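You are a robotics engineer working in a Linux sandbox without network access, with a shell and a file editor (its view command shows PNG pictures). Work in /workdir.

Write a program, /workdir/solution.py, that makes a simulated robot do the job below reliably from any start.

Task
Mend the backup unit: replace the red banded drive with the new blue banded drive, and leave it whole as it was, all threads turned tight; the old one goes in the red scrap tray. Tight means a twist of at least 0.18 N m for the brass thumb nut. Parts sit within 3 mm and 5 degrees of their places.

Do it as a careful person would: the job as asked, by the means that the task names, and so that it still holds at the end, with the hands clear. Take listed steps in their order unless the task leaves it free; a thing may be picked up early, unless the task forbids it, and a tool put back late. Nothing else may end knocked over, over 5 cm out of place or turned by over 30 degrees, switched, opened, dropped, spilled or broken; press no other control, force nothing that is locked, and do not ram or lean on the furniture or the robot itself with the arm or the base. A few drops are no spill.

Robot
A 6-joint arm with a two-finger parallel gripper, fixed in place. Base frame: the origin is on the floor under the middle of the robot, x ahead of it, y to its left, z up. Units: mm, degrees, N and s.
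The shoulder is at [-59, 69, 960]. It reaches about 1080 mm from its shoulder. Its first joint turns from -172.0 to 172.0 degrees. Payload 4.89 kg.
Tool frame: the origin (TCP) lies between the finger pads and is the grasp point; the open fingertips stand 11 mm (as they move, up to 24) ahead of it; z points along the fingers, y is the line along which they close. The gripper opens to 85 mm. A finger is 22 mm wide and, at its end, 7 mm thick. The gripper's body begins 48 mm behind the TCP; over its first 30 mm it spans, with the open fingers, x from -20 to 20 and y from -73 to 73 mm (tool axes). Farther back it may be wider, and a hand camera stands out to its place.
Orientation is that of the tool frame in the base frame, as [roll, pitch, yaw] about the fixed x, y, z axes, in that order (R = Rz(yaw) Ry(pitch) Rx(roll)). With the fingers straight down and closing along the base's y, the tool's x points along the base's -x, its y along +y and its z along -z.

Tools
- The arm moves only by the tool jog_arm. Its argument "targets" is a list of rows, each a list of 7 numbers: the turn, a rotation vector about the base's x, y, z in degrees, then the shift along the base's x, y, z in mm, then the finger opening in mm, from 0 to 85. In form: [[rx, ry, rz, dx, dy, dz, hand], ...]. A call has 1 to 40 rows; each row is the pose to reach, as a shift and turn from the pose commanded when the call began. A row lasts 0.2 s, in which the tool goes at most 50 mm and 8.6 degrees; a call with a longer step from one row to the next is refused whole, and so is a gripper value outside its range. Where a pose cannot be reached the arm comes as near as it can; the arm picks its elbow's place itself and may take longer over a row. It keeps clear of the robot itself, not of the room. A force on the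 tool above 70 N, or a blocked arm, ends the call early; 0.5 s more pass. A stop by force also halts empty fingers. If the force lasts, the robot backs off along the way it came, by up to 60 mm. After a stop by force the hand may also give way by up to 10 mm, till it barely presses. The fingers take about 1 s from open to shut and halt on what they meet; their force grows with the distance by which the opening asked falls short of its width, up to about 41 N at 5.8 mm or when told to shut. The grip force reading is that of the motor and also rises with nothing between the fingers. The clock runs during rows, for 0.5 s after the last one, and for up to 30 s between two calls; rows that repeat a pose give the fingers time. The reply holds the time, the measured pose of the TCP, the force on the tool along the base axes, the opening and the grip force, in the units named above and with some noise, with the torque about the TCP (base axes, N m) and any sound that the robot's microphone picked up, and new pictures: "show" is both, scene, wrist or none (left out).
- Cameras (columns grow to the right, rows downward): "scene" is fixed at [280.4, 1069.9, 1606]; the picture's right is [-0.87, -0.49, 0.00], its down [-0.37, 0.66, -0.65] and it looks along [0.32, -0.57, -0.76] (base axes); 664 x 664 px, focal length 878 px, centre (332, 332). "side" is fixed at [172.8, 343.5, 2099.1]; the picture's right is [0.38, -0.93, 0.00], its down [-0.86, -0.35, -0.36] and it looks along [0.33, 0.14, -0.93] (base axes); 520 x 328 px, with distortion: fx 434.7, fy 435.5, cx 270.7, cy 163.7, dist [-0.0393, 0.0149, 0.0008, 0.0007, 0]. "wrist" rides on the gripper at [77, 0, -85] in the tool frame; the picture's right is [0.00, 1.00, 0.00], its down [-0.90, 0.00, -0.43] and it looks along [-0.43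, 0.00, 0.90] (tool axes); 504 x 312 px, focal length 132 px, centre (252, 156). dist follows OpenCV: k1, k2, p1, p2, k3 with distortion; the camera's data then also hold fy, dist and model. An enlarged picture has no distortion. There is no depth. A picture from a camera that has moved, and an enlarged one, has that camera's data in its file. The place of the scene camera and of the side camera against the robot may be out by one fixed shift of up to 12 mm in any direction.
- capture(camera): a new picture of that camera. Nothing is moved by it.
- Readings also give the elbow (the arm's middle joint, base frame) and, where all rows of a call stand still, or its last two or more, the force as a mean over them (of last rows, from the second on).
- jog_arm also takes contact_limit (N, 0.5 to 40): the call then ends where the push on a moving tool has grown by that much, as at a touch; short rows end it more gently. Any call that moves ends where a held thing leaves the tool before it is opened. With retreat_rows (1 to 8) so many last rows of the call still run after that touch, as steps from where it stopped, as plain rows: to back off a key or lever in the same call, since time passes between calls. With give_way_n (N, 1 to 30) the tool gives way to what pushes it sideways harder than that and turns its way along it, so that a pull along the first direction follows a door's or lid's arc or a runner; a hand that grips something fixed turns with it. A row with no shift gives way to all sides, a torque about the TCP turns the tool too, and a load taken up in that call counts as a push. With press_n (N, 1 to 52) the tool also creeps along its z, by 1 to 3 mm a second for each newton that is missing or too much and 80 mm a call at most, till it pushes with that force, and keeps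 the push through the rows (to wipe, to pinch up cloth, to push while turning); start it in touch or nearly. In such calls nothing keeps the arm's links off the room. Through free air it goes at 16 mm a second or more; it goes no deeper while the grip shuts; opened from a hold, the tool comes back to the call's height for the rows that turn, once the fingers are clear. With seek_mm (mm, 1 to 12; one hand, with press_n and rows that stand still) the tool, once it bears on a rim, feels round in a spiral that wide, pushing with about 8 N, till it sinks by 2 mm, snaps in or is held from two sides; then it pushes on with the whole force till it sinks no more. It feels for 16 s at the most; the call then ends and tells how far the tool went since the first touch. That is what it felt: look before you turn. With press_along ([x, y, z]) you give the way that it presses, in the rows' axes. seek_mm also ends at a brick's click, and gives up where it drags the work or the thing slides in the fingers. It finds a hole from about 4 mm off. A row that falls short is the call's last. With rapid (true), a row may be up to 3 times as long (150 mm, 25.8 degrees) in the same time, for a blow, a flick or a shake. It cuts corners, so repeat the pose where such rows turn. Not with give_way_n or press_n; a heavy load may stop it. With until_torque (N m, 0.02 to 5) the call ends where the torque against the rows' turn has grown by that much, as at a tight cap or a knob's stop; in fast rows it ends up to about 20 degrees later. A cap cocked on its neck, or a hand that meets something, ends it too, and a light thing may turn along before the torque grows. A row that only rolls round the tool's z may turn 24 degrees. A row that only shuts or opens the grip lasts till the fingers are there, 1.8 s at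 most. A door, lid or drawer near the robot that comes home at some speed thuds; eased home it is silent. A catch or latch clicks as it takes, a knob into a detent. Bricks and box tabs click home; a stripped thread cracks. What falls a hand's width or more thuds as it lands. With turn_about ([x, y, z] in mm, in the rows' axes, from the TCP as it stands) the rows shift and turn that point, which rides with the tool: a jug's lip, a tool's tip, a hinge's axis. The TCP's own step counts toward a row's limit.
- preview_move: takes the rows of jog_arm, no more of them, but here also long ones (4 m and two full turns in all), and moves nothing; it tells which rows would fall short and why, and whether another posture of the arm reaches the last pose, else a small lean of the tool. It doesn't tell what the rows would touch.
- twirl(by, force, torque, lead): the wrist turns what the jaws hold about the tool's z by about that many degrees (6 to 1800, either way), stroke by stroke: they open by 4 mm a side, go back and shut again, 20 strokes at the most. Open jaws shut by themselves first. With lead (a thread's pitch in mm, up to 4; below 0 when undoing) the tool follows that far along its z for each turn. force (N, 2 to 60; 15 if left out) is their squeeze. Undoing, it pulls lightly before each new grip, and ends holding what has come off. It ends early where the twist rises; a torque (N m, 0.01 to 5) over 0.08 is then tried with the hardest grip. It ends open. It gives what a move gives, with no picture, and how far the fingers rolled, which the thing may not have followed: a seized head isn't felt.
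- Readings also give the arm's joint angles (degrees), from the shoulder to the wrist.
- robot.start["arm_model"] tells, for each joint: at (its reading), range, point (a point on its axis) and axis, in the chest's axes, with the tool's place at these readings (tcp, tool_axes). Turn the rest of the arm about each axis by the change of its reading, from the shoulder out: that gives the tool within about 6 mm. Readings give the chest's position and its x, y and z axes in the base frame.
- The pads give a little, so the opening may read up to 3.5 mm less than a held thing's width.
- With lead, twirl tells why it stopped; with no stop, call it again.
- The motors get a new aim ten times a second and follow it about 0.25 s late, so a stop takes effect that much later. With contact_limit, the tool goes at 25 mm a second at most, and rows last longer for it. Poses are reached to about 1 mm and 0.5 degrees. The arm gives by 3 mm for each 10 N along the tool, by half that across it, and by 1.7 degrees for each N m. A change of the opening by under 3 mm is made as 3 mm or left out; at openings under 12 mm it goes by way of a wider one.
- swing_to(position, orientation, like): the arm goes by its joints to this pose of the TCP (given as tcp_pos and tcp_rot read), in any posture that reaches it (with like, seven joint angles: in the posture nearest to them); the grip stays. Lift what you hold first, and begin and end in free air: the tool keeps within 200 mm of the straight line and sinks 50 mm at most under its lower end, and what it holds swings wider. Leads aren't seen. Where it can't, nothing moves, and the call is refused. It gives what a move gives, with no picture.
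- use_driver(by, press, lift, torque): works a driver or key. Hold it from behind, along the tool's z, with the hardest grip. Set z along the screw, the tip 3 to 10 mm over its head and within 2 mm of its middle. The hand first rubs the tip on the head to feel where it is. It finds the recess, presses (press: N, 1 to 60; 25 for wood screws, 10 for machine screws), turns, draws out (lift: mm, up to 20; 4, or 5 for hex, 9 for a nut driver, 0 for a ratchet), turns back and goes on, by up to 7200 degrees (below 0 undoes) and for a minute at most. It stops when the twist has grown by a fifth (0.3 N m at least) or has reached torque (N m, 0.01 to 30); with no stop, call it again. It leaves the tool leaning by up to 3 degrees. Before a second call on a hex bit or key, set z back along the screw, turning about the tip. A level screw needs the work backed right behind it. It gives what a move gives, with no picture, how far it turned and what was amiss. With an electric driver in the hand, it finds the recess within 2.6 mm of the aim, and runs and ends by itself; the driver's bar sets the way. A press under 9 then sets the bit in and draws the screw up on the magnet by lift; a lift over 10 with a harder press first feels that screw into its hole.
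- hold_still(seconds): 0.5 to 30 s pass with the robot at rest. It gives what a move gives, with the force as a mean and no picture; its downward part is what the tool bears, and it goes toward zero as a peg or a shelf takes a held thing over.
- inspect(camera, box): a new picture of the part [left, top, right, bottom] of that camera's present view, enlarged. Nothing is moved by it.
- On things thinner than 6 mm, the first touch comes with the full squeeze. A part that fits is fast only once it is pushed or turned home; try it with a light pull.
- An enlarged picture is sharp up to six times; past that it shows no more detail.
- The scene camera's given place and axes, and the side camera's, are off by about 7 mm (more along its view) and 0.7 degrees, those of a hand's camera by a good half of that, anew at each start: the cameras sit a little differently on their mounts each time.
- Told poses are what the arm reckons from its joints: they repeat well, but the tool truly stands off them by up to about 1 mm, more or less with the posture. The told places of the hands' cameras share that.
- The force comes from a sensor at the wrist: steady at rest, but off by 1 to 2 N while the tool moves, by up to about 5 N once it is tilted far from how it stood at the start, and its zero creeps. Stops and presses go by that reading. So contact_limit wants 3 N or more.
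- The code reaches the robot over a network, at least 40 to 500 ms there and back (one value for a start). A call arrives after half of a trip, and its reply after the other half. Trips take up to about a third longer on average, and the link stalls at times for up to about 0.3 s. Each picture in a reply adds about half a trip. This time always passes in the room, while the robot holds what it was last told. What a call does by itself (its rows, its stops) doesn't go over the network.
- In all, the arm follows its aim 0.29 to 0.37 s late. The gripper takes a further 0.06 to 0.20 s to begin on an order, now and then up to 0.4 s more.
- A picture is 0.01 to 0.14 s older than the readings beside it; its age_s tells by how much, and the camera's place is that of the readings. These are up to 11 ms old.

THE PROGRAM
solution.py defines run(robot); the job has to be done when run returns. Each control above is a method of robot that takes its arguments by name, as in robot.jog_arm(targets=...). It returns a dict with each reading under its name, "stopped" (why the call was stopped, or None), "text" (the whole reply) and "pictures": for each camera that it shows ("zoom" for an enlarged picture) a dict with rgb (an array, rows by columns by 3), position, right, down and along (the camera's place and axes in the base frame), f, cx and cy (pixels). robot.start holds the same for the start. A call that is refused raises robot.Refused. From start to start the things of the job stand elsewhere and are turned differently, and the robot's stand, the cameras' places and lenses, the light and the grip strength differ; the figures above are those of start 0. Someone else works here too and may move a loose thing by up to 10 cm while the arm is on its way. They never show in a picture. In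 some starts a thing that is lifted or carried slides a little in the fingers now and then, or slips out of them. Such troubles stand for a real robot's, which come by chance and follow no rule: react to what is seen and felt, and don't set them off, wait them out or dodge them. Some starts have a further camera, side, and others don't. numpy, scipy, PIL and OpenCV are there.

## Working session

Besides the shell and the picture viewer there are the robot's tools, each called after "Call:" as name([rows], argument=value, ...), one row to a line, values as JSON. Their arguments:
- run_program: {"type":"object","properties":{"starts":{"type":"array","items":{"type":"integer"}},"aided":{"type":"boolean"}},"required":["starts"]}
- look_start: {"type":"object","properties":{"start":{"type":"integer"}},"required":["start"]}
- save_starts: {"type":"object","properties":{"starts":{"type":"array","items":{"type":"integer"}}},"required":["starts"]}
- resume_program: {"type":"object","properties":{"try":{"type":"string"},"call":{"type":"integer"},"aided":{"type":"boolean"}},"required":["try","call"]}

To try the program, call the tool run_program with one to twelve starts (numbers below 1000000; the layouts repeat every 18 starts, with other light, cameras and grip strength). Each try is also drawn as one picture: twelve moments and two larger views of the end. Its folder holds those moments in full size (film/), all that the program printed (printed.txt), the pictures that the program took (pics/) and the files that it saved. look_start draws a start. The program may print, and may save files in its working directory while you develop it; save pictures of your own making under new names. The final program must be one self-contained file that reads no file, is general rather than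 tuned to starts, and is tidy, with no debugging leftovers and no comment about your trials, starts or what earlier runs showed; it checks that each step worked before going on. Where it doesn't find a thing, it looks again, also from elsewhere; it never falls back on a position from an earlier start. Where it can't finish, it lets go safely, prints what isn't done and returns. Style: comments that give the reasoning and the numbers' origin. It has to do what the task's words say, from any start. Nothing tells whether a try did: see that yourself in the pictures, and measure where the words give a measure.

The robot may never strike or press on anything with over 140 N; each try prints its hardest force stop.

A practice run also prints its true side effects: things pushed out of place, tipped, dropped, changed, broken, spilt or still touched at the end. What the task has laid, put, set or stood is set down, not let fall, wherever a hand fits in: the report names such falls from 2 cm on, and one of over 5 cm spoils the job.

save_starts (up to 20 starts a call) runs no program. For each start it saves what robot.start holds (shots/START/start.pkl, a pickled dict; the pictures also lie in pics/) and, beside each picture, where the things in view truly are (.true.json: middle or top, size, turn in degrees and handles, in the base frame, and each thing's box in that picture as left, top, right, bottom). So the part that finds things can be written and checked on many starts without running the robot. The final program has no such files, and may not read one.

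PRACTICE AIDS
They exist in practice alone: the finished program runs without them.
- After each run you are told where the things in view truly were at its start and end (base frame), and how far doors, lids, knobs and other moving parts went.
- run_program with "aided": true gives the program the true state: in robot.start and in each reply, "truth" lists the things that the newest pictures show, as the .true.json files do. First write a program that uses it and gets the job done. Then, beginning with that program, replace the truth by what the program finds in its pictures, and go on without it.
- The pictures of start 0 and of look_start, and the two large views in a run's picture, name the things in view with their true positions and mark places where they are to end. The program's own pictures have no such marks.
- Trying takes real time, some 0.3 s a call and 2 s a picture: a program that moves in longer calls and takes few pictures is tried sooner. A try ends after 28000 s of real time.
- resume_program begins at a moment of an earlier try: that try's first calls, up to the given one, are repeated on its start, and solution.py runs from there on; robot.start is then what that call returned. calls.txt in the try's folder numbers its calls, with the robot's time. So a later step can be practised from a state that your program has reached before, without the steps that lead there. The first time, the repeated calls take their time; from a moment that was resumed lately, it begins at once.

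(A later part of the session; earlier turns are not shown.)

```bash
cd /workdir && cut -c1-190 runs/011_start11/log.txt | sed -n 331,400p; echo ======; grep -v "fit[0-9]\|calibrate" runs/011_start4/log.txt | cut -c1-170 | sed -n 1,50p
```

```text
  #259 t477.3 [361.4 792.5 787.9] [-179.8, 0.1, -89.9] F [ 0.6 -0.9  1.1] Mz 0.00 w 38.5 gf 0.1  
  #260 t479.0 [362.5 793.3 765.5] [-179.9, 0.1, -90.3] F [ 0.3 -0.1  1.4] Mz 0.01 w 38.5 gf 0.0  
  #261 t480.2 [361.7 792.8 765.5] [179.7, -0.2, -90.4] F [ 0.2 -0.5  1.5] Mz 0.01 w 38.5 gf 0.0  
  #262 t481.6 [361.  793.6 766. ] [-179.9, 0.1, -90.3] F [ 0.2 -0.8  0.9] Mz -0.01 w 38.5 gf 0.0  
  #263 t482.7 [361.7 792.8 765.9] [-179.9, 0.1, -90.3] F [ 0.  -0.8  0.9] Mz 0.00 w 38.5 gf 0.1  
  #264 t484.4 [361.8 792.9 765.9] [-179.9, 0.1, -90.3] F [-0.2 -0.9  0.8] Mz -0.01 w 18.0 gf 41.7  
> lift clamp bar []
  #265 t486.6 [362.1 793.  796.4] [-179.9, 0.1, -90.3] F [-0.4 -1.   0.4] Mz -0.01 w 18.0 gf 41.6  
  #266 t488.6 [362.  793.2 935.1] [-179.9, 0.1, -90.3] F [ 0.1 -1.   0. ] Mz -0.01 w 18.0 gf 41.5  
> in_hand clamp bar []
    fit40 share 0.98 moved [ 0.5  0.1 -1.5] rv[-0.  -0.7  0. ] -> [361.9 794.1 918. ] yaw 89.7 tilt 0.8  (0.1s)
   < in_hand True held [-0.7  0.1 17. ] rv[  0.1 179.3   0. ] TRUE [362.0, 794.0, 914.0] y-90.0 t0
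> seat  [25.0]
> bring  [33.0, 33.0]
  #269 t493.4 [565.8 552.2 936.7] [-179.8, -0.8, -89.8] F [ 0.9 -0.6  0. ] Mz 0.02 w 18.0 gf 41.1  
  #270 t494.5 [564.9 553.6 920.7] [179.7, -1.1, -90.3] F [ 0.4 -1.4  0.5] Mz -0.01 w 18.0 gf 41.8  
> in_hand clamp bar []
    fit41 share 0.96 moved [-1.  -0.1  3.3] rv[-0.   1.9 -0.1] -> [564.8 553.1 907. ] yaw 89.7 tilt 2.3  (0.1s)
   < in_hand True held [ 0.3  0.1 13.9] rv[   0.1 -178.8   -0. ] TRUE [565.0, 554.0, 900.0] y-90.0 t1
> in_hand clamp bar []
    fit42 share 0.96 moved [ 0.1 -0.  -0.3] rv[-0.  -0.2 -0. ] -> [564.8 553.1 906.8] yaw 89.6 tilt 2.1  (0.1s)
   < in_hand True held [ 0.2  0.1 14.1] rv[   0.1 -179.    -0.1] TRUE [565.0, 554.0, 900.0] y-90.0 t1
  #275 t498.6 [565.6 553.7 913.3] [-179.8, 1.2, -89.8] F [ 0.3 -1.1  1. ] Mz 0.01 w 18.0 gf 41.8  
> touch_down  []
  #276 t499.6 [565.7 552.8 911.3] [-179.9, 1.1, -89.8] F [-0.2 -3.2 -0.3] Mz 0.00 w 18.0 gf 42.0 stopped in row 2: the force on the tool changed by as much a 
  #277 t500.9 [565.5 554.4 912. ] [-179.9, 1.0, -89.8] F [ 0.2 -0.7  1.8] Mz 0.01 w 18.0 gf 41.9 stopped in row 3: the force on the tool changed by as much a 
> in_hand clamp bar []
    fit43 share 0.97 moved [-0.1  0.   0.3] rv[-0.   0.3 -0. ] -> [565.4 554.3 898.2] yaw 90.1 tilt 0.3  (0.1s)
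   < in_hand True held [ 0.3  0.1 13.8] rv[   0.1 -178.7   -0.1] TRUE [565.0, 555.0, 891.0] y-90.0 t1
   < touch_down 27.450867927215086
  #280 t508.8 [566.4 549.5 902.5] [179.3, 7.5, -90.4] F [-0.2 -1.8  4.9] Mz 0.04 w 18.0 gf 42.6 stopped in row 3: it sank and bears again, or is held from t 
> touch_down  []
  #281 t510.0 [566.2 549.9 902.9] [179.3, 6.6, -90.1] F [-1.9 -1.3  2. ] Mz 0.09 w 18.0 gf 42.0 stopped in row 3: the force on the tool changed by as much a 
  #282 t511.1 [565.5 550.  902.6] [179.7, 5.8, -90.3] F [-2.1 -1.3  0.5] Mz 0.09 w 18.0 gf 41.9 stopped in row 3: the force on the tool changed by as much a 
> in_hand clamp bar []
  (rest drift [0.4 0.2 0.6] )
    fit44 share 0.96 moved [ 0.1 -0.3  0.6] rv[-0.   0.6  0.4] -> [565.7 551.1 889.4] yaw 90.0 tilt 3.9  (0.1s)
   < in_hand True held [ 0.3  0.1 13.8] rv[   0.1 -178.7   -0.5] TRUE [566.0, 553.0, 882.0] y-90.0 t5
   < touch_down 18.695428996324495
  #285 t513.9 [566.6 549.3 915.2] [179.6, 5.1, -90.3] F [ 0.4 -1.5  1.1] Mz -0.02 w 18.0 gf 42.1  
> in_hand clamp bar []
    fit45 share 0.96 moved [ 0.1  0.1 -0.5] rv[-0.  -0.2  0.1] -> [566.3 550.4 900.9] yaw 89.7 tilt 4.0  (0.2s)
   < in_hand True held [ 0.3  0.1 14.1] rv[   0.  -178.9   -0.5] TRUE [566.0, 552.0, 894.0] y-90.0 t5
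  #288 t516.5 [565.4 554.2 913. ] [179.6, 1.1, -89.9] F [ 0.9 -0.9  0.9] Mz 0.01 w 18.0 gf 42.1  
  #289 t517.7 [565.5 554.1 913.1] [179.6, 1.1, -89.9] F [ 0.7 -0.8  0.9] Mz 0.00 w 18.0 gf 41.6  
> touch_down  []
  #290 t518.9 [565.6 553.7 912. ] [179.6, 1.1, -89.9] F [ 0.1 -0.6  0.4] Mz -0.01 w 18.0 gf 42.3 stopped in row 3: the force on the tool changed by as much a 
  #291 t520.1 [565.6 553.4 912. ] [179.6, 1.1, -89.9] F [ 0.  -1.2  1. ] Mz -0.01 w 18.0 gf 41.9 stopped in row 3: the force on the tool changed by as much a 
> in_hand clamp bar []
    fit46 share 0.95 moved [-0.2 -0.1  0.3] rv[0.  0.4 0. ] -> [565.5 553.1 898.3] yaw 90.1 tilt 0.4  (0.1s)
   < in_hand True held [ 0.4  0.1 13.6] rv[   0.  -178.5   -0.5] TRUE [565.0, 554.0, 891.0] y-90.0 t1
   < touch_down 27.552123127122854
  #294 t540.6 [563.8 553.3 886.4] [-179.3, 0.2, -89.6] F [ 0.3 -2.2  3.9] Mz -0.03 w 18.0 gf 41.6 stopped in row 3: it sank and bears again, or is held from t 
> touch_down  []
  #295 t541.8 [563.9 553.2 886.7] [-179.9, 0.4, -89.6] F [ 1.  -1.1  2.2] Mz -0.01 w 18.0 gf 41.9 stopped in row 3: the force on the tool changed by as much a 
   < touch_down 2.3535109761500053
> release  []
  #296 t543.1 [564.  553.1 886.7] [179.9, 0.9, -89.6] F [ 0.1 -0.9  0.9] Mz 0.01 w 37.6 gf 0.1  
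  #297 t544.3 [563.5 553.5 926.1] [179.9, 0.9, -89.6] F [ 0.1 -1.4  0.2] Mz -0.02 w 37.6 gf 0.1  
> confirm clamp bar [(1, 1, 4, 2, 2, 1)]
    fit47 share 0.93 moved [-0.7  1.4  3.3] rv[0.1 2.3 0.3] -> [564. 553. 874.] yaw 90.3 tilt 2.3  (0.1s)
   < confirm [564. 553. 874.] yaw 90.3 tilt 2.3 TRUE [564.0, 554.0, 865.0] y-90.0 t0
!! Mishap the clamp bar does not lie in its place
> free_hand  []
  #300 t547.0 [563.6 553.5 926.1] [179.9, 0.9, -89.6] F [ 0.4 -1.4  0.4] Mz -0.01 w 51.7 gf 0.0  
  #301 t548.2 [563.5 553.4 938.6] [179.8, 0.9, -89.6] F [ 0.4 -1.   0.7] Mz -0.01 w 51.7 gf 0.0  
> refit clamp bar [-23.0]
> take clamp bar []
  #302 t549.3 [565.5 554.3 932.7] [-179.7, 0.1, -90.0] F [ 0.9 -0.6  1. ] Mz -0.01 w 37.6 gf 0.0  
  #303 t550.5 [565.3 553.1 926.3] [179.9, -0.2, -90.0] F [ 0.4 -0.8  0.3] Mz 0.02 w 37.6 gf 0.0  
======
  #0 t0.0 [  92.6  552.5 1105.9] [180.0, 0.0, 180.0] F [0. 0. 0.] Mz 0.00 w 85.2 gf 0.0  
> survey  []
  #1 t3.2 [ 445.   707.1 1100.2] [180.0, 0.0, 180.0] F [0.  0.1 0.7] Mz 0.00 w 85.2 gf 0.1  
  #2 t4.5 [ 445.5  707.9 1071.5] [-180.0, 0.0, -179.5] F [-0.2  0.   0.5] Mz -0.01 w 85.2 gf 0.0  
  #7 t9.6 [563.2 698.3 955. ] [-179.9, -0.1, 179.5] F [ 0.  -0.3  0.3] Mz 0.00 w 85.2 gf 0.1  
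  (rest drift [-0.3  0.1  0.2] )
  #12 t14.7 [561.5 697.9 952.8] [-180.0, 20.0, 179.5] F [ 1.   0.1 -0.1] Mz -0.01 w 85.2 gf 0.0  
  #17 t21.4 [565.4 698.3 950.7] [-180.0, 0.1, -90.4] F [0.1 0.1 0.3] Mz 0.00 w 85.2 gf 0.0  
  #22 t28.3 [564.8 703.9 950.3] [179.9, 0.2, -0.5] F [0.3 0.2 0.4] Mz -0.01 w 85.2 gf 0.0  
  #27 t39.5 [565.4 704.1 951.2] [-179.9, -0.2, 89.6] F [0.3 0.2 0. ] Mz -0.01 w 85.2 gf 0.0  
  #32 t44.8 [565.3 704.  951.2] [-179.9, -30.1, 89.3] F [-1.   1.2  0.4] Mz -0.07 w 85.2 gf 0.1  
> remove_nut thumb nut [62.0]
> unscrew thumb nut [62.0]
  #37 t53.3 [561.8 761.2 932.2] [179.8, 20.0, -123.6] F [-0.3  0.9  0.1] Mz -0.03 w 38.4 gf 0.1  
  #38 t54.6 [562.  761.2 930.3] [-179.7, 19.8, -123.0] F [0.4 1.1 0.1] Mz -0.02 w 38.4 gf 0.0  
  #39 t56.7 [562.5 762.  903.4] [179.7, 20.0, -123.7] F [-0.1  0.8  0.5] Mz -0.02 w 38.4 gf 0.0  
  #40 t59.7 [559.3 768.3 903. ] [179.7, 20.4, 162.2] F [ 1.4 -0.2 -0.4] Mz -0.01 w 38.4 gf 0.1  
  #41 t61.0 [560.3 767.4 903.3] [-179.9, 20.2, 162.9] F [ 1.3  0.1 -0.7] Mz -0.01 w 38.4 gf 0.1  
  #42 t62.2 [560.4 767.4 903.3] [179.9, 19.7, 162.3] F [ 1.   0.5 -0.5] Mz -0.02 w 38.4 gf 0.0  
  #43 t63.5 [559.5 768.2 903.3] [-179.9, 20.2, 162.9] F [ 1.3 -0.1 -0.3] Mz 0.00 w 38.4 gf 0.0  
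  #44 t68.7 [568.2 761.3 903.4] [-179.8, 19.8, -52.9] F [-0.1 -2.2  0.7] Mz -0.06 w 25.2 gf 42.4  
  #45 t73.6 [559.  768.1 904.3] [179.9, 20.0, 163.0] F [ 1.5  0.4 -0.6] Mz -0.03 w 38.4 gf 0.0  
  #46 t78.9 [567.7 761.5 904.6] [-179.9, 20.0, -53.1] F [ 1.4 -0.3  0.8] Mz -0.08 w 25.2 gf 42.9  
  #47 t83.8 [559.  767.7 904.5] [-179.9, 19.9, 162.8] F [ 1.1  0.2 -0.4] Mz -0.01 w 38.4 gf 0.1  
  #48 t89.3 [567.3 761.8 904.7] [-179.9, 20.0, -53.1] F [0.1 0.9 1. ] Mz -0.09 w 25.6 gf 42.9  
  #49 t94.3 [559.1 767.7 904.7] [-180.0, 20.0, 162.7] F [ 1.1  0.  -0.7] Mz -0.01 w 37.6 gf 0.0  
  #50 t99.5 [567.1 762.2 905.3] [180.0, 20.1, -53.3] F [-0.4  1.8  1. ] Mz -0.05 w 26.0 gf 43.0  
  #51 t104.4 [559.2 767.7 904.5] [179.9, 19.9, 162.8] F [ 1.2 -0.1 -1.3] Mz 0.00 w 37.6 gf 0.0  
  #52 t109.5 [566.9 762.2 905.3] [-179.9, 20.3, -53.2] F [-2.6  4.5  1.2] Mz -0.08 w 25.6 gf 42.4  
  #53 t114.5 [559.1 767.5 905.5] [180.0, 20.0, 162.8] F [ 1.6  0.2 -0.7] Mz -0.03 w 38.4 gf 0.0  
  #54 t119.6 [566.8 762.6 906.2] [-179.8, 20.2, -53.0] F [-2.7  3.2  0.8] Mz -0.09 w 25.2 gf 42.7  
  #55 t124.7 [559.4 767.7 905.3] [179.8, 19.9, 162.7] F [ 1.2 -0.2 -0.5] Mz -0.01 w 38.4 gf 0.1  
  #56 t130.0 [566.9 762.7 906.3] [179.9, 20.3, -53.2] F [-2.5  4.3  1. ] Mz -0.07 w 25.2 gf 42.4  
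  #57 t134.9 [559.2 767.5 906. ] [-180.0, 20.2, 162.7] F [ 1.3 -0.2 -0.7] Mz 0.00 w 38.4 gf 0.0  
  #58 t140.2 [566.9 762.2 906.4] [-179.9, 20.2, -53.1] F [-3.   3.5  1.1] Mz -0.09 w 25.6 gf 42.7  
  #59 t141.9 [567.  762.2 906.4] [179.9, 20.2, -53.1] F [-2.1  3.9 -2.5] Mz -0.09 w 25.6 gf 42.8  
  #60 t144.8 [561.4 762.5 906.4] [-180.0, 20.0, -125.1] F [ 0.7  2.7 -8.7] Mz -0.02 w 25.6 gf 42.3  
> lift thumb nut []
  #61 t146.2 [561.5 763.  907.3] [-180.0, 20.1, -125.2] F [ 0.7  3.6 -6. ] Mz -0.06 w 25.6 gf 42.6 stopped in row 4: the force on the tool changed by as much a 
  #62 t147.9 [561.4 763.  907.7] [180.0, 19.9, -125.1] F [ 0.2  3.6 -8.4] Mz -0.02 w 25.2 gf 42.9 stopped in row 4: the force on the tool changed by as much a 
!! Mishap the thumb nut does not come free
> free_hand  []
  #63 t149.2 [561.3 761.5 939.7] [-179.9, 20.0, -125.1] F [ 0.2  1.  -0.8] Mz -0.01 w 0.0 gf 31.2 stopped in row 3: the held thing left the tool; the commande 
!! Mishap the thumb nut slipped out of the fingers
> free_hand  []
> remove_nut thumb nut [62.0]
> take thumb nut [(0, -20)]
  #64 t150.5 [562.2 761.3 949.2] [-179.8, 20.0, -119.9] F [-0.1  1.5 -0.4] Mz -0.04 w 44.4 gf 0.0  
> confirm thumb nut [(3, 3, 0.3, 0, 0, 0)]
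   < confirm None TRUE [564.0, 767.0, 886.0] y-77.0 t0 | [565.0, 643.0, 883.0] y-90.0 t0
```

```bash
cd /workdir && grep -v "calibrate" runs/011_start7/log.txt | cut -c1-190 | sed -n '/remove_nut thumb nut \[-62/,$p' | head -130
```

```text
> remove_nut thumb nut [-62.0]
> unscrew thumb nut [-62.0]
  #90 t153.6 [350.1 653.6 932.7] [-179.8, -0.4, 30.1] F [ 0.1  0.7 -0.9] Mz 0.00 w 38.4 gf 0.0  
  #91 t162.3 [507.7 595.3 933.4] [179.9, 0.3, 74.1] F [ 0.   0.7 -0.6] Mz 0.01 w 38.4 gf 0.1  
  #92 t163.6 [515.3 592.7 933.5] [179.9, 0.2, 58.4] F [-0.6  0.4 -0.5] Mz 0.00 w 38.4 gf 0.0  
  #93 t164.7 [515.4 592.6 928.5] [179.9, 0.2, 58.4] F [-0.3  0.4 -0.3] Mz 0.02 w 38.4 gf 0.0  
  #94 t166.6 [515.  592.6 901.8] [179.9, 0.2, 58.4] F [0.2 0.2 0. ] Mz 0.02 w 38.4 gf 0.1  
  #95 t167.7 [515.  592.4 901.9] [-179.9, -0.5, 58.4] F [0.2 0.5 0. ] Mz 0.01 w 38.4 gf 0.1  
  #96 t168.8 [514.5 593.1 901.5] [179.9, 0.2, 58.4] F [0.  0.6 0. ] Mz 0.00 w 38.4 gf 0.0  
  #97 t169.8 [514.9 592.2 901.6] [179.9, 0.2, 58.4] F [-0.1  0.9 -0.2] Mz 0.01 w 38.4 gf 0.1  
  #98 t174.1 [514.9 592.6 902.4] [179.9, 0.0, 26.8] F [-0.2  0.6 -0.1] Mz -0.02 w 26.0 gf 33.7  
  #99 t178.2 [514.7 592.5 902.7] [-179.9, -0.2, 58.7] F [ 0.5  0.5 -0.4] Mz 0.00 w 37.6 gf 0.0  
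  #100 t182.5 [514.8 592.7 903.8] [179.8, 0.2, 26.6] F [-0.4  0.8 -0.6] Mz -0.03 w 26.0 gf 34.2  
  #101 t186.8 [514.8 592.6 903.8] [-180.0, -0.1, 58.8] F [-0.2  0.5 -0.5] Mz 0.01 w 38.0 gf 0.1  
  #102 t191.1 [514.8 592.5 904.7] [179.9, 0.2, 26.7] F [-0.1  0.7 -0.3] Mz -0.01 w 26.0 gf 34.2  
  #103 t195.4 [514.7 592.5 904.6] [-179.9, -0.1, 58.6] F [ 0.2  0.6 -0.4] Mz 0.00 w 38.0 gf 0.2  
  #104 t199.7 [514.7 592.8 905.8] [179.8, 0.0, 26.6] F [-0.2  0.5 -0.7] Mz -0.02 w 25.6 gf 33.6  
  #105 t201.1 [514.7 592.8 905.8] [179.8, 0.1, 26.6] F [-0.1  0.4 -5.8] Mz 0.01 w 25.6 gf 33.8  
  #106 t202.0 [514.7 592.8 905.8] [179.8, 0.1, 26.6] F [-0.7 -0.3 -0.6] Mz 0.02 w 25.6 gf 33.5  
  #107 t206.3 [514.8 592.8 905.6] [-179.7, -0.1, 58.8] F [-0.2  0.2 -0.5] Mz -0.01 w 37.6 gf 0.0  
  #108 t210.6 [515.2 592.6 906.5] [179.9, 0.0, 26.8] F [-0.1  0.6 -0.2] Mz -0.03 w 25.6 gf 33.7  
  #109 t212.1 [515.2 592.7 906.5] [179.8, 0.1, 26.8] F [ 0.2  0.3 -5.3] Mz 0.02 w 25.6 gf 34.1  
  #110 t213.0 [515.2 592.6 906.5] [179.9, 0.1, 26.8] F [-0.6 -0.5 -0.3] Mz 0.02 w 25.6 gf 34.0  
  #111 t217.3 [515.2 592.8 906.8] [-179.9, 0.0, 58.8] F [-0.1  0.3 -0.1] Mz 0.01 w 38.4 gf 0.1  
  #112 t221.6 [514.9 593.  907.2] [179.9, 0.1, 26.5] F [ 0.1  0.7 -0.2] Mz -0.02 w 25.2 gf 34.2  
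  #113 t223.1 [514.9 593.  907.3] [179.9, 0.1, 26.6] F [ 0.2  0.5 -5.4] Mz 0.01 w 25.2 gf 34.1  
  #114 t223.9 [514.9 593.  907.3] [179.9, 0.1, 26.6] F [-0.7 -0.2 -0.5] Mz 0.01 w 25.2 gf 33.8  
  #115 t228.2 [514.9 592.9 907.1] [-179.7, -0.1, 58.7] F [-0.1  0.4 -0.4] Mz 0.02 w 38.4 gf 0.0  
  #116 t232.8 [514.8 592.6 908.1] [-179.9, -0.2, 26.7] F [ 0.1  0.6 -0.4] Mz 0.02 w 25.2 gf 34.1  
  #117 t234.2 [514.5 592.6 910.9] [-179.9, -0.2, 26.7] F [ 0.   0.1 -0.9] Mz 0.00 w 25.2 gf 33.8  
> lift thumb nut []
  #118 t235.8 [514.6 592.6 926.7] [-179.9, -0.3, 26.7] F [ 0.1  0.2 -1.1] Mz 0.00 w 25.2 gf 33.8  
  #119 t236.8 [514.5 592.2 935.7] [-179.9, -0.2, 26.7] F [ 0.   0.3 -1.4] Mz 0.00 w 25.2 gf 33.9  
> in_hand thumb nut []
    fit18 share 0.99 moved [ 0.   0.1 -1.2] rv[ 0.  -0.3  0. ] -> [514.5 592.3 927.9] yaw 26.7 tilt 0.5  (0.1s)
   < in_hand True held [-0.1 -0.   7.9] rv[-180.     0.     0.4] TRUE [351.0, 654.0, 750.0] y43.0 t0 | [514.0, 592.0, 917.0] y43.0 t0
> park  []
> bring  [75, 12]
  #122 t240.2 [351.3 562.2 937.9] [-179.9, 0.3, 30.3] F [ 0.5  0.3 -0.7] Mz 0.00 w 25.2 gf 33.9  
  #123 t241.9 [351.6 562.6 843.7] [-179.9, 0.3, 30.3] F [ 0.   0.6 -0.9] Mz 0.02 w 25.2 gf 33.4  
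> in_hand thumb nut []
    fit19 share 0.98 moved [0.  0.1 0.1] rv[0.  0.1 0. ] -> [351.4 562.6 835.8] yaw 30.3 tilt 0.2  (0.1s)
   < in_hand True held [-0.1 -0.   8. ] rv[-179.9    0.     0.3] TRUE [351.0, 654.0, 750.0] y43.0 t0 | [351.0, 562.0, 825.0] y46.0 t1
  #126 t245.2 [350.9 562.8 807.5] [179.7, 0.4, 29.9] F [-0.2  0.6 -0.3] Mz 0.01 w 0.0 gf 24.3 stopped in row 8: the held thing left the tool; the commande 
!! Mishap the thumb nut slipped out of the fingers
> free_hand  []
  #127 t246.8 [350.9 562.6 939.5] [179.7, 0.3, 29.9] F [-0.5  0.5 -0.9] Mz 0.01 w 0.0 gf 24.5  
> remove_nut thumb nut [-62.0]
> take thumb nut [(0, -20)]
  #128 t248.6 [515.  592.3 947. ] [-179.8, 0.1, 29.9] F [-0.5  0.3 -0.3] Mz 0.02 w 43.6 gf 0.0  
> confirm thumb nut [(3, 3, 0.3, 0, 0, 0)]
    fit20 share 0.14 moved [-5.3 -2.2  0. ] rv[0. 0. 0.] -> [517.2 587.3 900.7] yaw 90.1 tilt 0.0  (0.0s)
   < confirm None TRUE [351.0, 654.0, 750.0] y43.0 t0 | [351.0, 562.0, 750.0] y45.0 t0
> search thumb nut []
  #131 t256.0 [ 579.6  552.6 1004.8] [179.5, 0.2, -179.5] F [ 0.4  0.5 -0.3] Mz 0.01 w 43.6 gf 0.2  
  #134 t258.5 [ 579.7  632.8 1003.5] [-179.8, 0.0, -179.9] F [ 0.4 -0.1 -0.4] Mz 0.01 w 43.6 gf 0.0  
  (rest drift [ 0.2 -0.3  0. ] )
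  #137 t260.8 [ 580.3  615.3 1004.5] [-179.8, 0.0, -179.9] F [ 0.   0.4 -0.6] Mz 0.01 w 43.6 gf 0.0  
  #140 t263.4 [ 579.6  695.5 1005. ] [179.9, -0.1, -179.9] F [ 0.2  0.1 -0.3] Mz 0.01 w 43.6 gf 0.0  
  #143 t266.9 [ 580.8  424.1 1003.7] [179.9, -0.1, -179.9] F [ 0.1  0.5 -0.1] Mz 0.01 w 43.6 gf 0.0  
  #146 t269.3 [ 579.6  505.1 1004.4] [180.0, -0.1, -179.9] F [ 0.   0.1 -0.4] Mz 0.01 w 43.6 gf 0.1  
  #149 t272.6 [ 399.4  614.  1003.9] [-179.9, 0.3, 180.0] F [ 0.1  0.5 -0.8] Mz 0.00 w 43.6 gf 0.1  
  (rest drift [ 0.4 -0.2  0. ] )
  #152 t275.0 [ 399.5  694.7 1004.4] [-179.9, 0.2, -179.9] F [ 0.3  0.2 -0.4] Mz 0.01 w 43.6 gf 0.1  
  (rest drift [ 0.2 -0.3  0.1] )
  #155 t278.6 [ 400.2  423.9 1004. ] [179.9, -0.2, -179.5] F [-0.1  0.7 -0.3] Mz 0.01 w 43.6 gf 0.1  
  #158 t281.3 [ 400.3  504.4 1004.6] [-179.7, 0.0, 180.0] F [ 0.1  0.2 -0.2] Mz 0.00 w 43.6 gf 0.0  
  #161 t284.9 [ 530.2  727.7 1003.9] [180.0, -0.2, -180.0] F [ 0.   0.5 -0.1] Mz 0.00 w 43.6 gf 0.1  
  (rest drift [-0.1 -0.1  0.4] )
  #164 t287.1 [ 498.3  747.  1004.5] [-180.0, 0.0, -179.6] F [ 0.3  0.7 -0.3] Mz 0.01 w 43.6 gf 0.1  
  (rest drift [-0.4  0.  -0.3] )
  #167 t289.9 [ 397.   798.4 1004.1] [-180.0, 0.1, 179.9] F [ 0.6  0.4 -0.6] Mz 0.01 w 43.6 gf 0.1  
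  (rest drift [ 0.3 -0.2  0.1] )
  #170 t292.1 [ 370.5  809.7 1005.1] [-180.0, 0.2, 179.9] F [ 0.6  0.5 -0.7] Mz 0.01 w 43.6 gf 0.1  
> examine thumb nut []
  #173 t295.6 [419.4 606.3 934.2] [-179.8, 0.0, -179.6] F [ 0.2  0.7 -0.2] Mz 0.01 w 43.6 gf 0.1  
  #176 t298.3 [419.4 515.5 934.3] [179.9, 0.0, -180.0] F [0.5 0.8 0. ] Mz 0.01 w 43.6 gf 0.0  
    ident21 share 1.00 moved [-2.5  1.9  2.7] rv[-0.   4.3  3.3] -> [351.9 562.4 759.5] yaw 3.3 tilt 4.3  (0.3s)
   < examine True TRUE [351.0, 654.0, 750.0] y43.0 t0 | [351.0, 562.0, 750.0] y45.0 t0
  #179 t301.2 [351.7 562.1 933.1] [179.9, -4.3, -176.8] F [ 0.6  0.  -0.5] Mz 0.01 w 43.6 gf 0.1  
  #180 t302.6 [353.2 562.8 846.6] [179.8, -4.4, -176.8] F [ 0.5  0.4 -0.1] Mz 0.01 w 43.6 gf 0.2  
> confirm thumb nut [(3, 3, 0.3, 0, 0, 0)]
    fit22 share 0.81 moved [0.  0.4 0.1] rv[0. 0. 0.] -> [351.9 562.9 759.7] yaw 3.3 tilt 4.3  (0.0s)
   < confirm [351.9 562.9 759.7] yaw 3.3 tilt 4.3 TRUE [351.0, 654.0, 750.0] y43.0 t0 | [351.0, 562.0, 750.0] y45.0 t0
  #183 t307.1 [352.3 562.3 791.2] [179.8, -4.4, -176.3] F [0.7 0.4 0. ] Mz 0.01 w 43.6 gf 0.0  
> confirm thumb nut [(3, 3, 0.3, 0, 0, 0)]
    fit23 share 0.66 moved [-0.4 -0.2  0.2] rv[0. 0. 0.] -> [351.5 562.6 759.9] yaw 3.3 tilt 4.3  (0.0s)
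   < confirm None TRUE [351.0, 654.0, 750.0] y43.0 t0 | [351.0, 562.0, 750.0] y45.0 t0
> search thumb nut []
  #186 t310.0 [352.2 562.3 933.1] [-179.8, -4.3, -176.3] F [ 0.7  0.1 -0.9] Mz 0.00 w 43.6 gf 0.1  
  #187 t311.5 [ 417.1  523.1 1004.3] [179.8, -0.2, -179.8] F [ 0.   0.5 -0.7] Mz 0.00 w 43.6 gf 0.1  
  #190 t313.9 [ 416.7  603.3 1004.3] [179.9, -0.1, -179.7] F [ 0.6  0.2 -0.6] Mz 0.01 w 43.6 gf 0.0  
  #193 t316.2 [ 399.9  614.3 1004.4] [-179.7, 0.1, 179.7] F [ 0.3  0.5 -0.1] Mz 0.00 w 43.6 gf 0.0  
  #196 t318.7 [ 399.6  694.5 1004.3] [-179.7, 0.1, -179.7] F [0.5 0.3 0.2] Mz 0.01 w 43.6 gf 0.0  
  (rest drift [-0.2  0.   0.3] )
  #199 t322.2 [ 400.   424.3 1003.3] [179.9, -0.2, -179.8] F [ 0.6  0.4 -0.4] Mz 0.01 w 43.6 gf 0.0  
  #202 t324.6 [ 399.9  504.6 1004.4] [179.7, 0.3, -179.8] F [0.5 0.1 0. ] Mz 0.00 w 43.6 gf 0.0  
  #205 t327.9 [ 579.5  614.2 1004.1] [-179.9, -0.1, -179.8] F [ 0.3 -0.1 -0.4] Mz 0.01 w 43.6 gf 0.1  
  #208 t330.5 [ 580.9  695.4 1004.5] [-179.9, 0.0, -179.8] F [ 0.3  0.2 -0.7] Mz 0.01 w 43.6 gf 0.0  
  #211 t334.0 [ 579.8  424.5 1004.4] [-179.9, -0.1, -179.8] F [ 0.5  0.3 -0.2] Mz 0.00 w 43.6 gf 0.0  
  (rest drift [-0.1  0.4  0. ] )
  #214 t336.4 [ 580.6  504.8 1004.3] [179.6, 0.1, -179.8] F [-0.1 -0.2 -0.4] Mz 0.00 w 43.6 gf 0.1  
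  #217 t340.4 [ 396.5  798.7 1004. ] [179.9, 0.0, -179.9] F [ 1.1 -0.2 -0.5] Mz 0.00 w 43.6 gf 0.1  
  (rest drift [ 0.3 -0.2  0.2] )
  #220 t342.6 [ 370.9  810.3 1004.4] [-179.7, 0.2, -179.9] F [ 0.8  0.  -0.4] Mz 0.01 w 43.6 gf 0.1  
> examine thumb nut []
  #223 t345.9 [417.9 611.2 934.6] [-179.9, -0.2, -179.9] F [ 0.3  0.5 -0.2] Mz 0.00 w 43.6 gf 0.0  
  #226 t348.6 [418.2 521.5 934.2] [179.5, -0.1, -179.9] F [ 0.4  0.6 -0.3] Mz 0.00 w 43.6 gf 0.1  
    ident24 share 1.00 moved [-1.2 -4.1 -5.4] rv[-0.3 -0.8 -1.8] -> [351.9 562.4 760. ] yaw -1.8 tilt 0.8  (0.3s)
   < examine True TRUE [351.0, 654.0, 750.0] y43.0 t0 | [351.0, 562.0, 750.0] y45.0 t0
  #229 t351.4 [350.9 562.6 933.8] [-179.7, 0.9, 178.0] F [ 0.5  0.2 -0.4] Mz 0.00 w 43.6 gf 0.1  
  #230 t352.9 [352.6 562.4 846.2] [-179.6, 0.7, 178.5] F [0.2 0.4 0. ] Mz 0.01 w 43.6 gf 0.1  
> confirm thumb nut [(3, 3, 0.3, 0, 0, 0)]
    fit25 share 0.99 moved [-0.1  0.4 -0.1] rv[0. 0. 0.] -> [351.8 562.8 759.9] yaw -1.8 tilt 0.8  (0.0s)
   < confirm [351.8 562.8 759.9] yaw -1.8 tilt 0.8 TRUE [351.0, 654.0, 750.0] y43.0 t0 | [351.0, 562.0, 750.0] y45.0 t0
  #233 t357.0 [351.6 562.6 791. ] [-179.5, 0.7, 178.0] F [ 0.5  0.8 -0.1] Mz 0.01 w 43.6 gf 0.0  
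> confirm thumb nut [(3, 3, 0.3, 0, 0, 0)]
    fit26 share 1.00 moved [ 0.2  0.  -0.1] rv[0. 0. 0.] -> [352.  562.8 759.8] yaw -1.8 tilt 0.8  (0.0s)
   < confirm [352.  562.8 759.8] yaw -1.8 tilt 0.8 TRUE [351.0, 654.0, 750.0] y43.0 t0 | [351.0, 562.0, 750.0] y45.0 t0
  #236 t359.3 [351.7 562.6 788.3] [-179.8, 1.2, 178.5] F [0.4 0.  0.5] Mz 0.02 w 43.6 gf 0.1  
  #237 t360.4 [351.9 562.6 788.4] [180.0, 0.5, 178.0] F [0.4 0.4 0. ] Mz 0.01 w 43.6 gf 0.0  
  #238 t362.1 [351.9 563.2 766.6] [-179.5, 0.7, 178.0] F [ 0.3  0.5 -0.4] Mz 0.00 w 43.6 gf 0.1  
  #239 t363.1 [351.7 563.3 766.7] [-179.8, 1.2, 178.5] F [ 0.4  0.5 -0.2] Mz 0.02 w 43.6 gf 0.1  
  #240 t364.2 [352.1 562.4 766.8] [180.0, 0.5, 178.0] F [ 0.2 -0.3  0.3] Mz 0.01 w 43.6 gf 0.1  
  #241 t365.3 [352.2 562.4 765.6] [-179.5, 0.8, 178.5] F [0.4 0.4 0.3] Mz 0.02 w 43.6 gf 0.0  
  #242 t366.8 [352.3 562.4 765.8] [-179.6, 0.8, 178.5] F [0.2 0.2 0.3] Mz 0.01 w 25.2 gf 33.2  
> lift thumb nut []
  #243 t368.3 [352.  562.2 782.3] [-179.6, 0.8, 178.5] F [ 0.7 -0.2 -1.3] Mz 0.01 w 25.2 gf 33.8  
  #244 t370.4 [352.  562.8 935.4] [-179.5, 0.7, 178.5] F [ 0.3  0.8 -0.5] Mz 0.00 w 0.0 gf 15.2 stopped in row 7: the held thing left the tool; the commande thud
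!! Mishap the thumb nut slipped out of the fingers
```

```bash
cd /workdir && grep -v "calibrate" runs/011_start7/log.txt | cut -c1-220 | sed -n '1,/remove_nut thumb nut \[-62/p' | grep -v "fit[0-9]" | head -30; grep -n "" runs/011_start7/log.txt | tail -60 | cut -c1-190; grep -v "fit[0-9]\|calibrate" runs/011_start15/log.txt | cut -c1-170 | sed -n 12,48p
```

```text
  #0 t0.0 [ 555.7   71.  1062.1] [-179.7, 0.1, 179.8] F [0. 0. 0.] Mz 0.00 w 85.2 gf 0.1  
> survey  []
  #1 t1.2 [ 555.6   70.8 1088.4] [-179.7, 0.2, 179.8] F [ 0.2  0.  -0.7] Mz -0.01 w 85.2 gf 0.0  
  #2 t5.1 [ 384.6  665.3 1087.5] [-179.9, 0.1, 179.8] F [ 0.  -0.2 -1. ] Mz 0.00 w 85.2 gf 0.0  
  #3 t6.2 [ 385.9  665.5 1058.5] [179.9, -0.3, 179.3] F [0.2 0.  0. ] Mz 0.01 w 85.2 gf 0.1  
  #8 t12.2 [830.6 512.4 822.7] [179.1, 20.2, 174.5] F [-14.9   5.4   7.9] Mz 0.72 w 85.6 gf 1.0  
  #13 t17.7 [825.4 522.6 837.9] [164.4, -23.0, 103.4] F [-16.6  -3.1   4.1] Mz -0.30 w 84.0 gf 0.0 stopped in row 13: the force on the tool passed its limit at 
!! Mishap the arm met something on its way
> free_hand  []
  #14 t18.8 [824.4 523.8 839.1] [165.9, -23.8, 102.1] F [-11.4  -3.1   6. ] Mz -0.23 w 84.0 gf 0.1  
> survey  []
  #15 t21.1 [ 825.4  525.2 1085.3] [166.6, -24.0, 101.8] F [-1.6 -0.2 -0.7] Mz -0.10 w 85.2 gf 0.1  
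  #16 t24.4 [ 385.   664.8 1088.7] [-179.9, 0.3, 179.6] F [ 0.6 -0.3 -0.5] Mz 0.01 w 85.2 gf 0.1  
  #17 t25.4 [ 384.7  665.7 1057.9] [179.9, -0.4, 179.5] F [ 0.1  0.3 -0.2] Mz 0.00 w 85.2 gf 0.0  
  #22 t29.5 [516.4 654.4 958.7] [180.0, 0.1, -179.5] F [-0.3  0.  -0.7] Mz 0.01 w 85.2 gf 0.1  
  (rest drift [ 0.4  0.6 -0.1] )
  #27 t33.4 [516.  653.5 955.1] [179.9, 19.9, -179.9] F [-1.   0.4  0.1] Mz 0.00 w 85.2 gf 0.2  
  #32 t39.3 [514.3 654.9 952.5] [-179.8, 0.2, -90.1] F [-0.2 -0.1 -0.3] Mz -0.01 w 85.2 gf 0.0  
  #37 t45.1 [514.7 654.1 952.3] [179.8, -0.3, 0.5] F [ 0.   0.4 -0.5] Mz 0.01 w 85.2 gf 0.1  
  #42 t55.2 [515.  654.8 953.1] [-179.9, -0.1, 90.2] F [-0.3  0.3 -0.3] Mz 0.00 w 85.2 gf 0.0  
  #47 t59.4 [514.9 655.  952.6] [179.9, -29.7, 90.0] F [-1.4 -0.3 -0.3] Mz -0.12 w 85.2 gf 0.1  
> remove_nut thumb nut [62.0]
> unscrew thumb nut [62.0]
  #52 t63.8 [514.5 716.2 933.5] [180.0, -0.1, 63.6] F [ 0.3  0.3 -0.4] Mz 0.00 w 38.0 gf 0.0  
  #53 t64.9 [514.5 716.2 928. ] [179.9, -0.1, 63.6] F [-0.2  0.7  0.1] Mz 0.01 w 38.0 gf 0.1  
  #54 t66.8 [514.8 716.9 901.8] [179.9, -0.1, 63.6] F [-0.2  0.7  0.3] Mz 0.01 w 38.0 gf 0.0  
  #55 t67.9 [514.8 717.  901.7] [-179.8, 0.3, 63.6] F [-0.5  0.5  0.3] Mz 0.01 w 38.0 gf 0.0  
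  #56 t69.0 [515.2 716.2 901.9] [179.9, -0.1, 63.6] F [-0.2  0.7  0.3] Mz 0.02 w 38.0 gf 0.0  
  #57 t70.2 [514.7 717.3 901.9] [179.9, -0.1, 63.7] F [0.1 0.7 0. ] Mz 0.01 w 38.0 gf 0.0  
  #58 t74.4 [515.  717.  902.7] [179.9, 0.1, 32.0] F [ 3.1  3.5 -0.5] Mz -0.02 w 26.0 gf 33.5  
229:> remove_nut thumb nut [-62.0]
230:> take thumb nut [(0, -20)]
231:  #246 t372.6 [351.9 562.6 933.5] [-179.5, 0.7, 178.4] F [-0.3  0.3  0.3] Mz 0.02 w 43.6 gf 0.0  
232:  #247 t374.1 [351.4 562.5 846.2] [179.9, 0.8, 177.9] F [0.7 0.  0.4] Mz 0.01 w 43.6 gf 0.0  
233:> confirm thumb nut [(3, 3, 0.3, 0, 0, 0)]
234:    fit27 share 0.00 moved [0. 0. 0.] rv[0. 0. 0.] -> [352.  562.8 759.8] yaw -1.8 tilt 0.8  (0.0s)
235:   < confirm None TRUE [351.0, 654.0, 750.0] y43.0 t0 | [347.0, 504.0, 753.0] y-3.0 t90
236:> search thumb nut []
237:  #250 t376.8 [351.8 563.  933.1] [179.9, 0.8, 177.9] F [ 0.3  0.4 -0.5] Mz 0.01 w 43.6 gf 0.1  
238:  #251 t378.2 [ 416.9  522.8 1004.7] [-179.8, 0.1, -179.9] F [ 0.2  0.6 -0.3] Mz 0.00 w 43.6 gf 0.1  
239:  #254 t380.7 [ 417.2  603.2 1003.9] [-180.0, -0.2, -179.9] F [ 0.6 -0.1  0.4] Mz 0.01 w 43.6 gf 0.0  
240:> examine thumb nut []
241:  #257 t383.4 [414.6 549.6 934.9] [179.9, -0.1, -179.9] F [ 0.1  0.7 -0.2] Mz 0.01 w 43.6 gf 0.0  
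242:  #260 t386.1 [415.  460.3 933.7] [179.7, 0.3, -179.9] F [ 0.   0.6 -0.5] Mz 0.01 w 43.6 gf 0.0  
243:    ident28 share 0.48 moved [-1.9 -1.  -3. ] rv[-21.4  -4.9  -0.9] -> [347.7 504.  761.2] yaw 0.0 tilt 21.9  (0.2s)
244:   < examine False TRUE [351.0, 654.0, 750.0] y43.0 t0 | [347.0, 504.0, 753.0] y-3.0 t90
245:  #263 t389.7 [ 399.6  614.8 1004.1] [-179.8, -0.1, -179.4] F [ 0.5  0.2 -0.6] Mz 0.00 w 43.6 gf 0.0  
246:  #266 t392.1 [ 399.5  694.4 1004.5] [179.9, 0.1, -179.9] F [ 0.   0.1 -0.5] Mz 0.00 w 43.6 gf 0.1  
247:> examine thumb nut []
248:  #269 t395.0 [414.2 551.4 934.5] [179.8, 0.1, -179.9] F [ 0.   0.8 -0.2] Mz 0.01 w 43.6 gf 0.0  
249:  #272 t397.6 [413.9 461.5 933.9] [179.9, 0.1, -179.9] F [ 0.2  0.8 -0.7] Mz 0.01 w 43.6 gf 0.0  
250:    ident29 share 0.55 moved [-1.1 -2.1 -5.3] rv[-21.6  -0.5  -0.8] -> [347.8 504.2 760.5] yaw -0.7 tilt 21.6  (0.3s)
251:   < examine False TRUE [351.0, 654.0, 750.0] y43.0 t0 | [347.0, 504.0, 753.0] y-3.0 t90
252:  #275 t400.5 [ 400.6  423.9 1004.7] [-180.0, -0.2, -179.9] F [ 0.3  0.2 -0.7] Mz 0.00 w 43.6 gf 0.1  
253:  #278 t403.0 [ 400.2  505.1 1004.1] [-180.0, 0.1, -179.9] F [ 0.6  0.1 -0.2] Mz 0.01 w 43.6 gf 0.1  
254:> examine thumb nut []
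255:  #281 t405.7 [413.7 550.4 934. ] [-180.0, 0.1, -180.0] F [ 0.9  0.5 -0.1] Mz 0.02 w 43.6 gf 0.0  
256:  #284 t408.3 [413.9 460.6 934.3] [-179.9, 0.0, -179.5] F [ 0.7  0.4 -0.2] Mz 0.00 w 43.6 gf 0.0  
257:    ident30 share 0.54 moved [-1.6 -1.7  2.1] rv[-21.8   0.8  -0.2] -> [347.7 503.9 761.7] yaw -0.3 tilt 21.8  (0.3s)
258:   < examine False TRUE [351.0, 654.0, 750.0] y43.0 t0 | [347.0, 504.0, 753.0] y-3.0 t90
259:  #287 t411.9 [ 579.7  614.2 1003.9] [179.9, -0.1, 180.0] F [-0.1  0.7 -0.6] Mz 0.01 w 43.6 gf 0.2  
260:  #290 t414.4 [ 580.3  694.6 1004. ] [179.9, 0.0, 180.0] F [ 0.3  0.3 -0.4] Mz 0.01 w 43.6 gf 0.0  
261:  (rest drift [-0.2  0.5  0. ] )
262:  #293 t417.8 [ 580.   425.1 1004.7] [-179.6, -0.2, -179.5] F [ 0.7  1.2 -0.3] Mz 0.01 w 43.6 gf 0.1  
263:  #296 t420.5 [ 580.2  504.9 1004.4] [179.8, 0.3, -180.0] F [ 0.7  0.3 -0.3] Mz 0.00 w 43.6 gf 0.2  
264:  #299 t424.3 [ 396.9  798.9 1004.4] [-179.8, 0.0, 179.9] F [ 0.2  0.6 -0.5] Mz 0.02 w 43.6 gf 0.1  
265:  (rest drift [ 0.4 -0.2  0.1] )
266:  #302 t426.6 [ 370.7  809.4 1004.3] [179.7, -0.2, -179.6] F [ 0.7  0.4 -0.4] Mz 0.01 w 43.6 gf 0.1  
267:> examine thumb nut []
268:  #305 t429.9 [411.4 573.9 934.6] [-179.7, 0.0, 180.0] F [ 0.4  0.8 -0.1] Mz 0.01 w 43.6 gf 0.0  
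269:  #308 t432.6 [411.8 482.8 933.4] [179.7, 0.1, 180.0] F [-0.2  0.9  0.1] Mz 0.00 w 43.6 gf 0.0  
270:    ident31 share 0.32 moved [ -0.6 -13.8  -1.4] rv[54.2 -1.1 -3.9] -> [346.1 514.1 782.5] yaw -3.9 tilt 54.2  (0.3s)
271:   < examine False TRUE [351.0, 654.0, 750.0] y43.0 t0 | [347.0, 504.0, 753.0] y-3.0 t90
272:  #311 t436.3 [ 400.5  234.  1004.5] [180.0, 0.0, -179.4] F [ 0.2  0.4 -0.5] Mz 0.01 w 43.6 gf 0.1  
273:  #314 t438.7 [ 401.1  314.4 1004.3] [-179.9, 0.1, -179.9] F [ 0.1  0.2 -0.4] Mz 0.01 w 43.6 gf 0.1  
274:> examine thumb nut []
275:  #317 t442.0 [413.3 552.8 933.9] [180.0, 0.1, -179.9] F [ 0.  -0.1 -0.3] Mz 0.01 w 43.6 gf 0.0  
276:  (rest drift [ 0.3 -0.2  0.2] )
277:  #320 t444.7 [414.4 462.8 935.1] [179.9, 0.1, -179.9] F [0.3 0.7 0. ] Mz 0.01 w 43.6 gf 0.1  
278:    ident32 share 0.53 moved [-1.5 -3.6  7.2] rv[-20.3  -7.4  -2.3] -> [347.7 504.  760.7] yaw -0.9 tilt 21.6  (0.3s)
279:   < examine False TRUE [351.0, 654.0, 750.0] y43.0 t0 | [347.0, 504.0, 753.0] y-3.0 t90
280:  #323 t448.7 [ 529.3  727.4 1003.8] [-179.8, -0.3, -179.9] F [-0.1  0.3 -0.6] Mz 0.00 w 43.6 gf 0.0  
281:  #326 t450.9 [ 498.6  747.1 1004.1] [-179.9, -0.2, -179.9] F [ 0.2  0.1 -0.1] Mz 0.01 w 43.6 gf 0.0  
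282:  #329 t455.6 [ 580.5  234.6 1004.1] [-179.9, 0.4, -179.8] F [0.2 1.  0.3] Mz 0.01 w 43.6 gf 0.1  
283:  #332 t458.1 [ 580.7  314.4 1004.6] [179.7, 0.2, -179.9] F [ 0.  -0.2 -0.4] Mz 0.01 w 43.6 gf 0.0  
284:!! Unfinished the thumb nut is not to be found
285:> free_hand  []
286:  #335 t460.6 [ 580.7  314.7 1004.6] [179.9, -0.3, -179.9] F [ 0.2 -0.3 -0.3] Mz 0.01 w 57.6 gf 0.0  
287:  #336 t461.7 [ 580.4  314.6 1014.2] [179.9, -0.3, -179.9] F [ 0.2  0.5 -0.4] Mz 0.00 w 57.6 gf 0.1  
288:END
> remove_nut thumb nut [62.0]
> unscrew thumb nut [62.0]
  #37 t49.5 [611.6 711.5 932.2] [179.7, 20.1, -128.0] F [-0.3  0.  -0.8] Mz -0.01 w 38.4 gf 0.2  
  #38 t50.7 [611.5 713.2 929.2] [-179.7, 19.7, -127.9] F [-0.3 -0.1 -1.3] Mz -0.01 w 38.4 gf 0.2  
  #39 t52.6 [612.2 711.4 904. ] [-179.8, 20.2, -127.4] F [-0.1  0.4 -0.7] Mz 0.00 w 38.4 gf 0.1  
  #40 t55.6 [609.5 717.8 903.5] [179.9, 20.0, 154.5] F [-0.4 -0.8 -1.1] Mz 0.07 w 38.4 gf 0.1  
  #41 t56.8 [610.2 718.6 903.8] [179.9, 20.0, 154.0] F [-0.4 -0.8 -1.1] Mz 0.08 w 38.4 gf 0.0  
  #42 t62.2 [618.  712.7 904.2] [180.0, 20.3, -49.7] F [-2.2  2.1  1.1] Mz -0.02 w 26.0 gf 36.9  
  #43 t67.2 [610.5 719.  903.6] [179.8, 20.2, 154.1] F [-0.6 -0.7 -0.7] Mz 0.07 w 37.5 gf 0.2  
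  #44 t72.3 [618.1 712.5 904.4] [-179.9, 20.3, -49.7] F [-2.6  1.8  0.6] Mz -0.03 w 26.0 gf 36.6  
  #45 t77.3 [610.  718.5 903.9] [179.8, 20.2, 153.9] F [-0.4 -0.7 -0.9] Mz 0.07 w 38.0 gf 0.1  
  #46 t82.7 [618.5 712.3 904.8] [179.9, 20.3, -49.8] F [0.2 1.9 0. ] Mz -0.06 w 25.5 gf 36.7  
  #47 t87.9 [610.4 718.  905.1] [-179.8, 20.0, 154.1] F [-0.4 -0.8 -0.8] Mz 0.08 w 38.4 gf 0.1  
  #48 t93.3 [618.1 712.4 905.4] [-179.7, 20.2, -49.8] F [-2.5  1.5 -0.1] Mz -0.02 w 25.3 gf 36.6  
  #49 t98.5 [610.9 718.5 904.7] [-180.0, 20.0, 154.4] F [-0.8 -0.7 -0.6] Mz 0.08 w 38.4 gf 0.1  
  #50 t103.8 [618.  712.5 905.3] [-179.9, 20.4, -49.8] F [-2.2  1.4  0.5] Mz -0.03 w 25.5 gf 37.0  
  #51 t108.8 [610.2 718.6 905.2] [179.8, 20.1, 154.2] F [-0.6 -0.7 -0.9] Mz 0.08 w 38.4 gf 0.1  
  #52 t114.0 [618.  712.4 905.9] [-180.0, 20.2, -49.8] F [-1.7  2.2  0.7] Mz -0.04 w 26.0 gf 37.4  
  #53 t119.0 [610.  718.6 905.4] [179.8, 20.2, 154.1] F [-0.2 -0.7 -1.1] Mz 0.08 w 37.5 gf 0.0  
  #54 t124.4 [618.4 712.3 906.6] [179.9, 20.3, -49.9] F [0.3 1.6 0.5] Mz -0.05 w 26.0 gf 36.6  
  #55 t129.4 [609.9 718.8 906.6] [-179.8, 20.1, 154.2] F [-0.4 -0.8 -0.8] Mz 0.07 w 38.0 gf 0.0  
  #56 t134.8 [618.4 712.  906.8] [-179.8, 20.2, -49.6] F [0.1 1.1 0.4] Mz -0.07 w 25.5 gf 36.4  
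  #57 t136.3 [618.4 712.  906.8] [-179.8, 20.2, -49.6] F [-0.2 -0.5 -4.6] Mz -0.07 w 25.5 gf 37.2  
  #58 t137.3 [618.4 712.  906.8] [-179.8, 20.2, -49.6] F [-0.5 -1.   0.1] Mz -0.05 w 25.5 gf 37.1  
  #59 t142.3 [610.3 718.7 906.5] [179.9, 20.4, 154.3] F [-0.3 -0.9 -1. ] Mz 0.09 w 37.5 gf 0.1  
  #60 t147.5 [618.5 712.  907.2] [-180.0, 20.4, -49.7] F [-2.3  1.7  0.5] Mz -0.04 w 25.3 gf 36.7  
  #61 t152.8 [610.2 718.4 906.9] [179.9, 20.1, 154.2] F [-0.5 -0.6 -0.5] Mz 0.08 w 38.4 gf 0.0  
  #62 t158.2 [618.  712.5 907.5] [179.8, 20.2, -49.7] F [-2.8  1.5  0.1] Mz -0.06 w 25.5 gf 36.8  
  #63 t159.8 [618.1 712.5 907.5] [179.8, 20.2, -49.7] F [-3.2  0.8 -3.5] Mz -0.01 w 25.5 gf 36.9  
  #64 t160.8 [618.1 712.5 907.5] [179.9, 20.2, -49.6] F [-3.4  0.7 -0.1] Mz -0.01 w 25.5 gf 36.3  
  #65 t165.9 [610.5 718.4 907.3] [-179.8, 20.1, 154.0] F [-0.3 -0.5 -0.8] Mz 0.06 w 38.4 gf 0.1  
  #66 t171.1 [618.4 712.2 907.8] [-179.7, 20.2, -49.6] F [-2.3  2.2  0. ] Mz -0.04 w 26.0 gf 36.7  
  #67 t176.3 [609.5 718.2 907.3] [179.9, 20.1, 154.4] F [-0.5 -0.6 -1.1] Mz 0.07 w 37.5 gf 0.0  
  #68 t181.5 [618.2 712.4 908.3] [179.9, 20.2, -49.6] F [-2.4  1.6 -0.1] Mz -0.03 w 26.0 gf 36.4  
  #69 t183.1 [618.2 712.5 908.3] [179.9, 20.2, -49.6] F [-2.9  1.  -3.4] Mz -0.01 w 26.0 gf 36.5  
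  #70 t186.1 [612.4 712.5 908.2] [179.9, 20.0, -127.7] F [ -2.8  -1.6 -10.1] Mz 0.03 w 26.0 gf 36.8  
> lift thumb nut []
```

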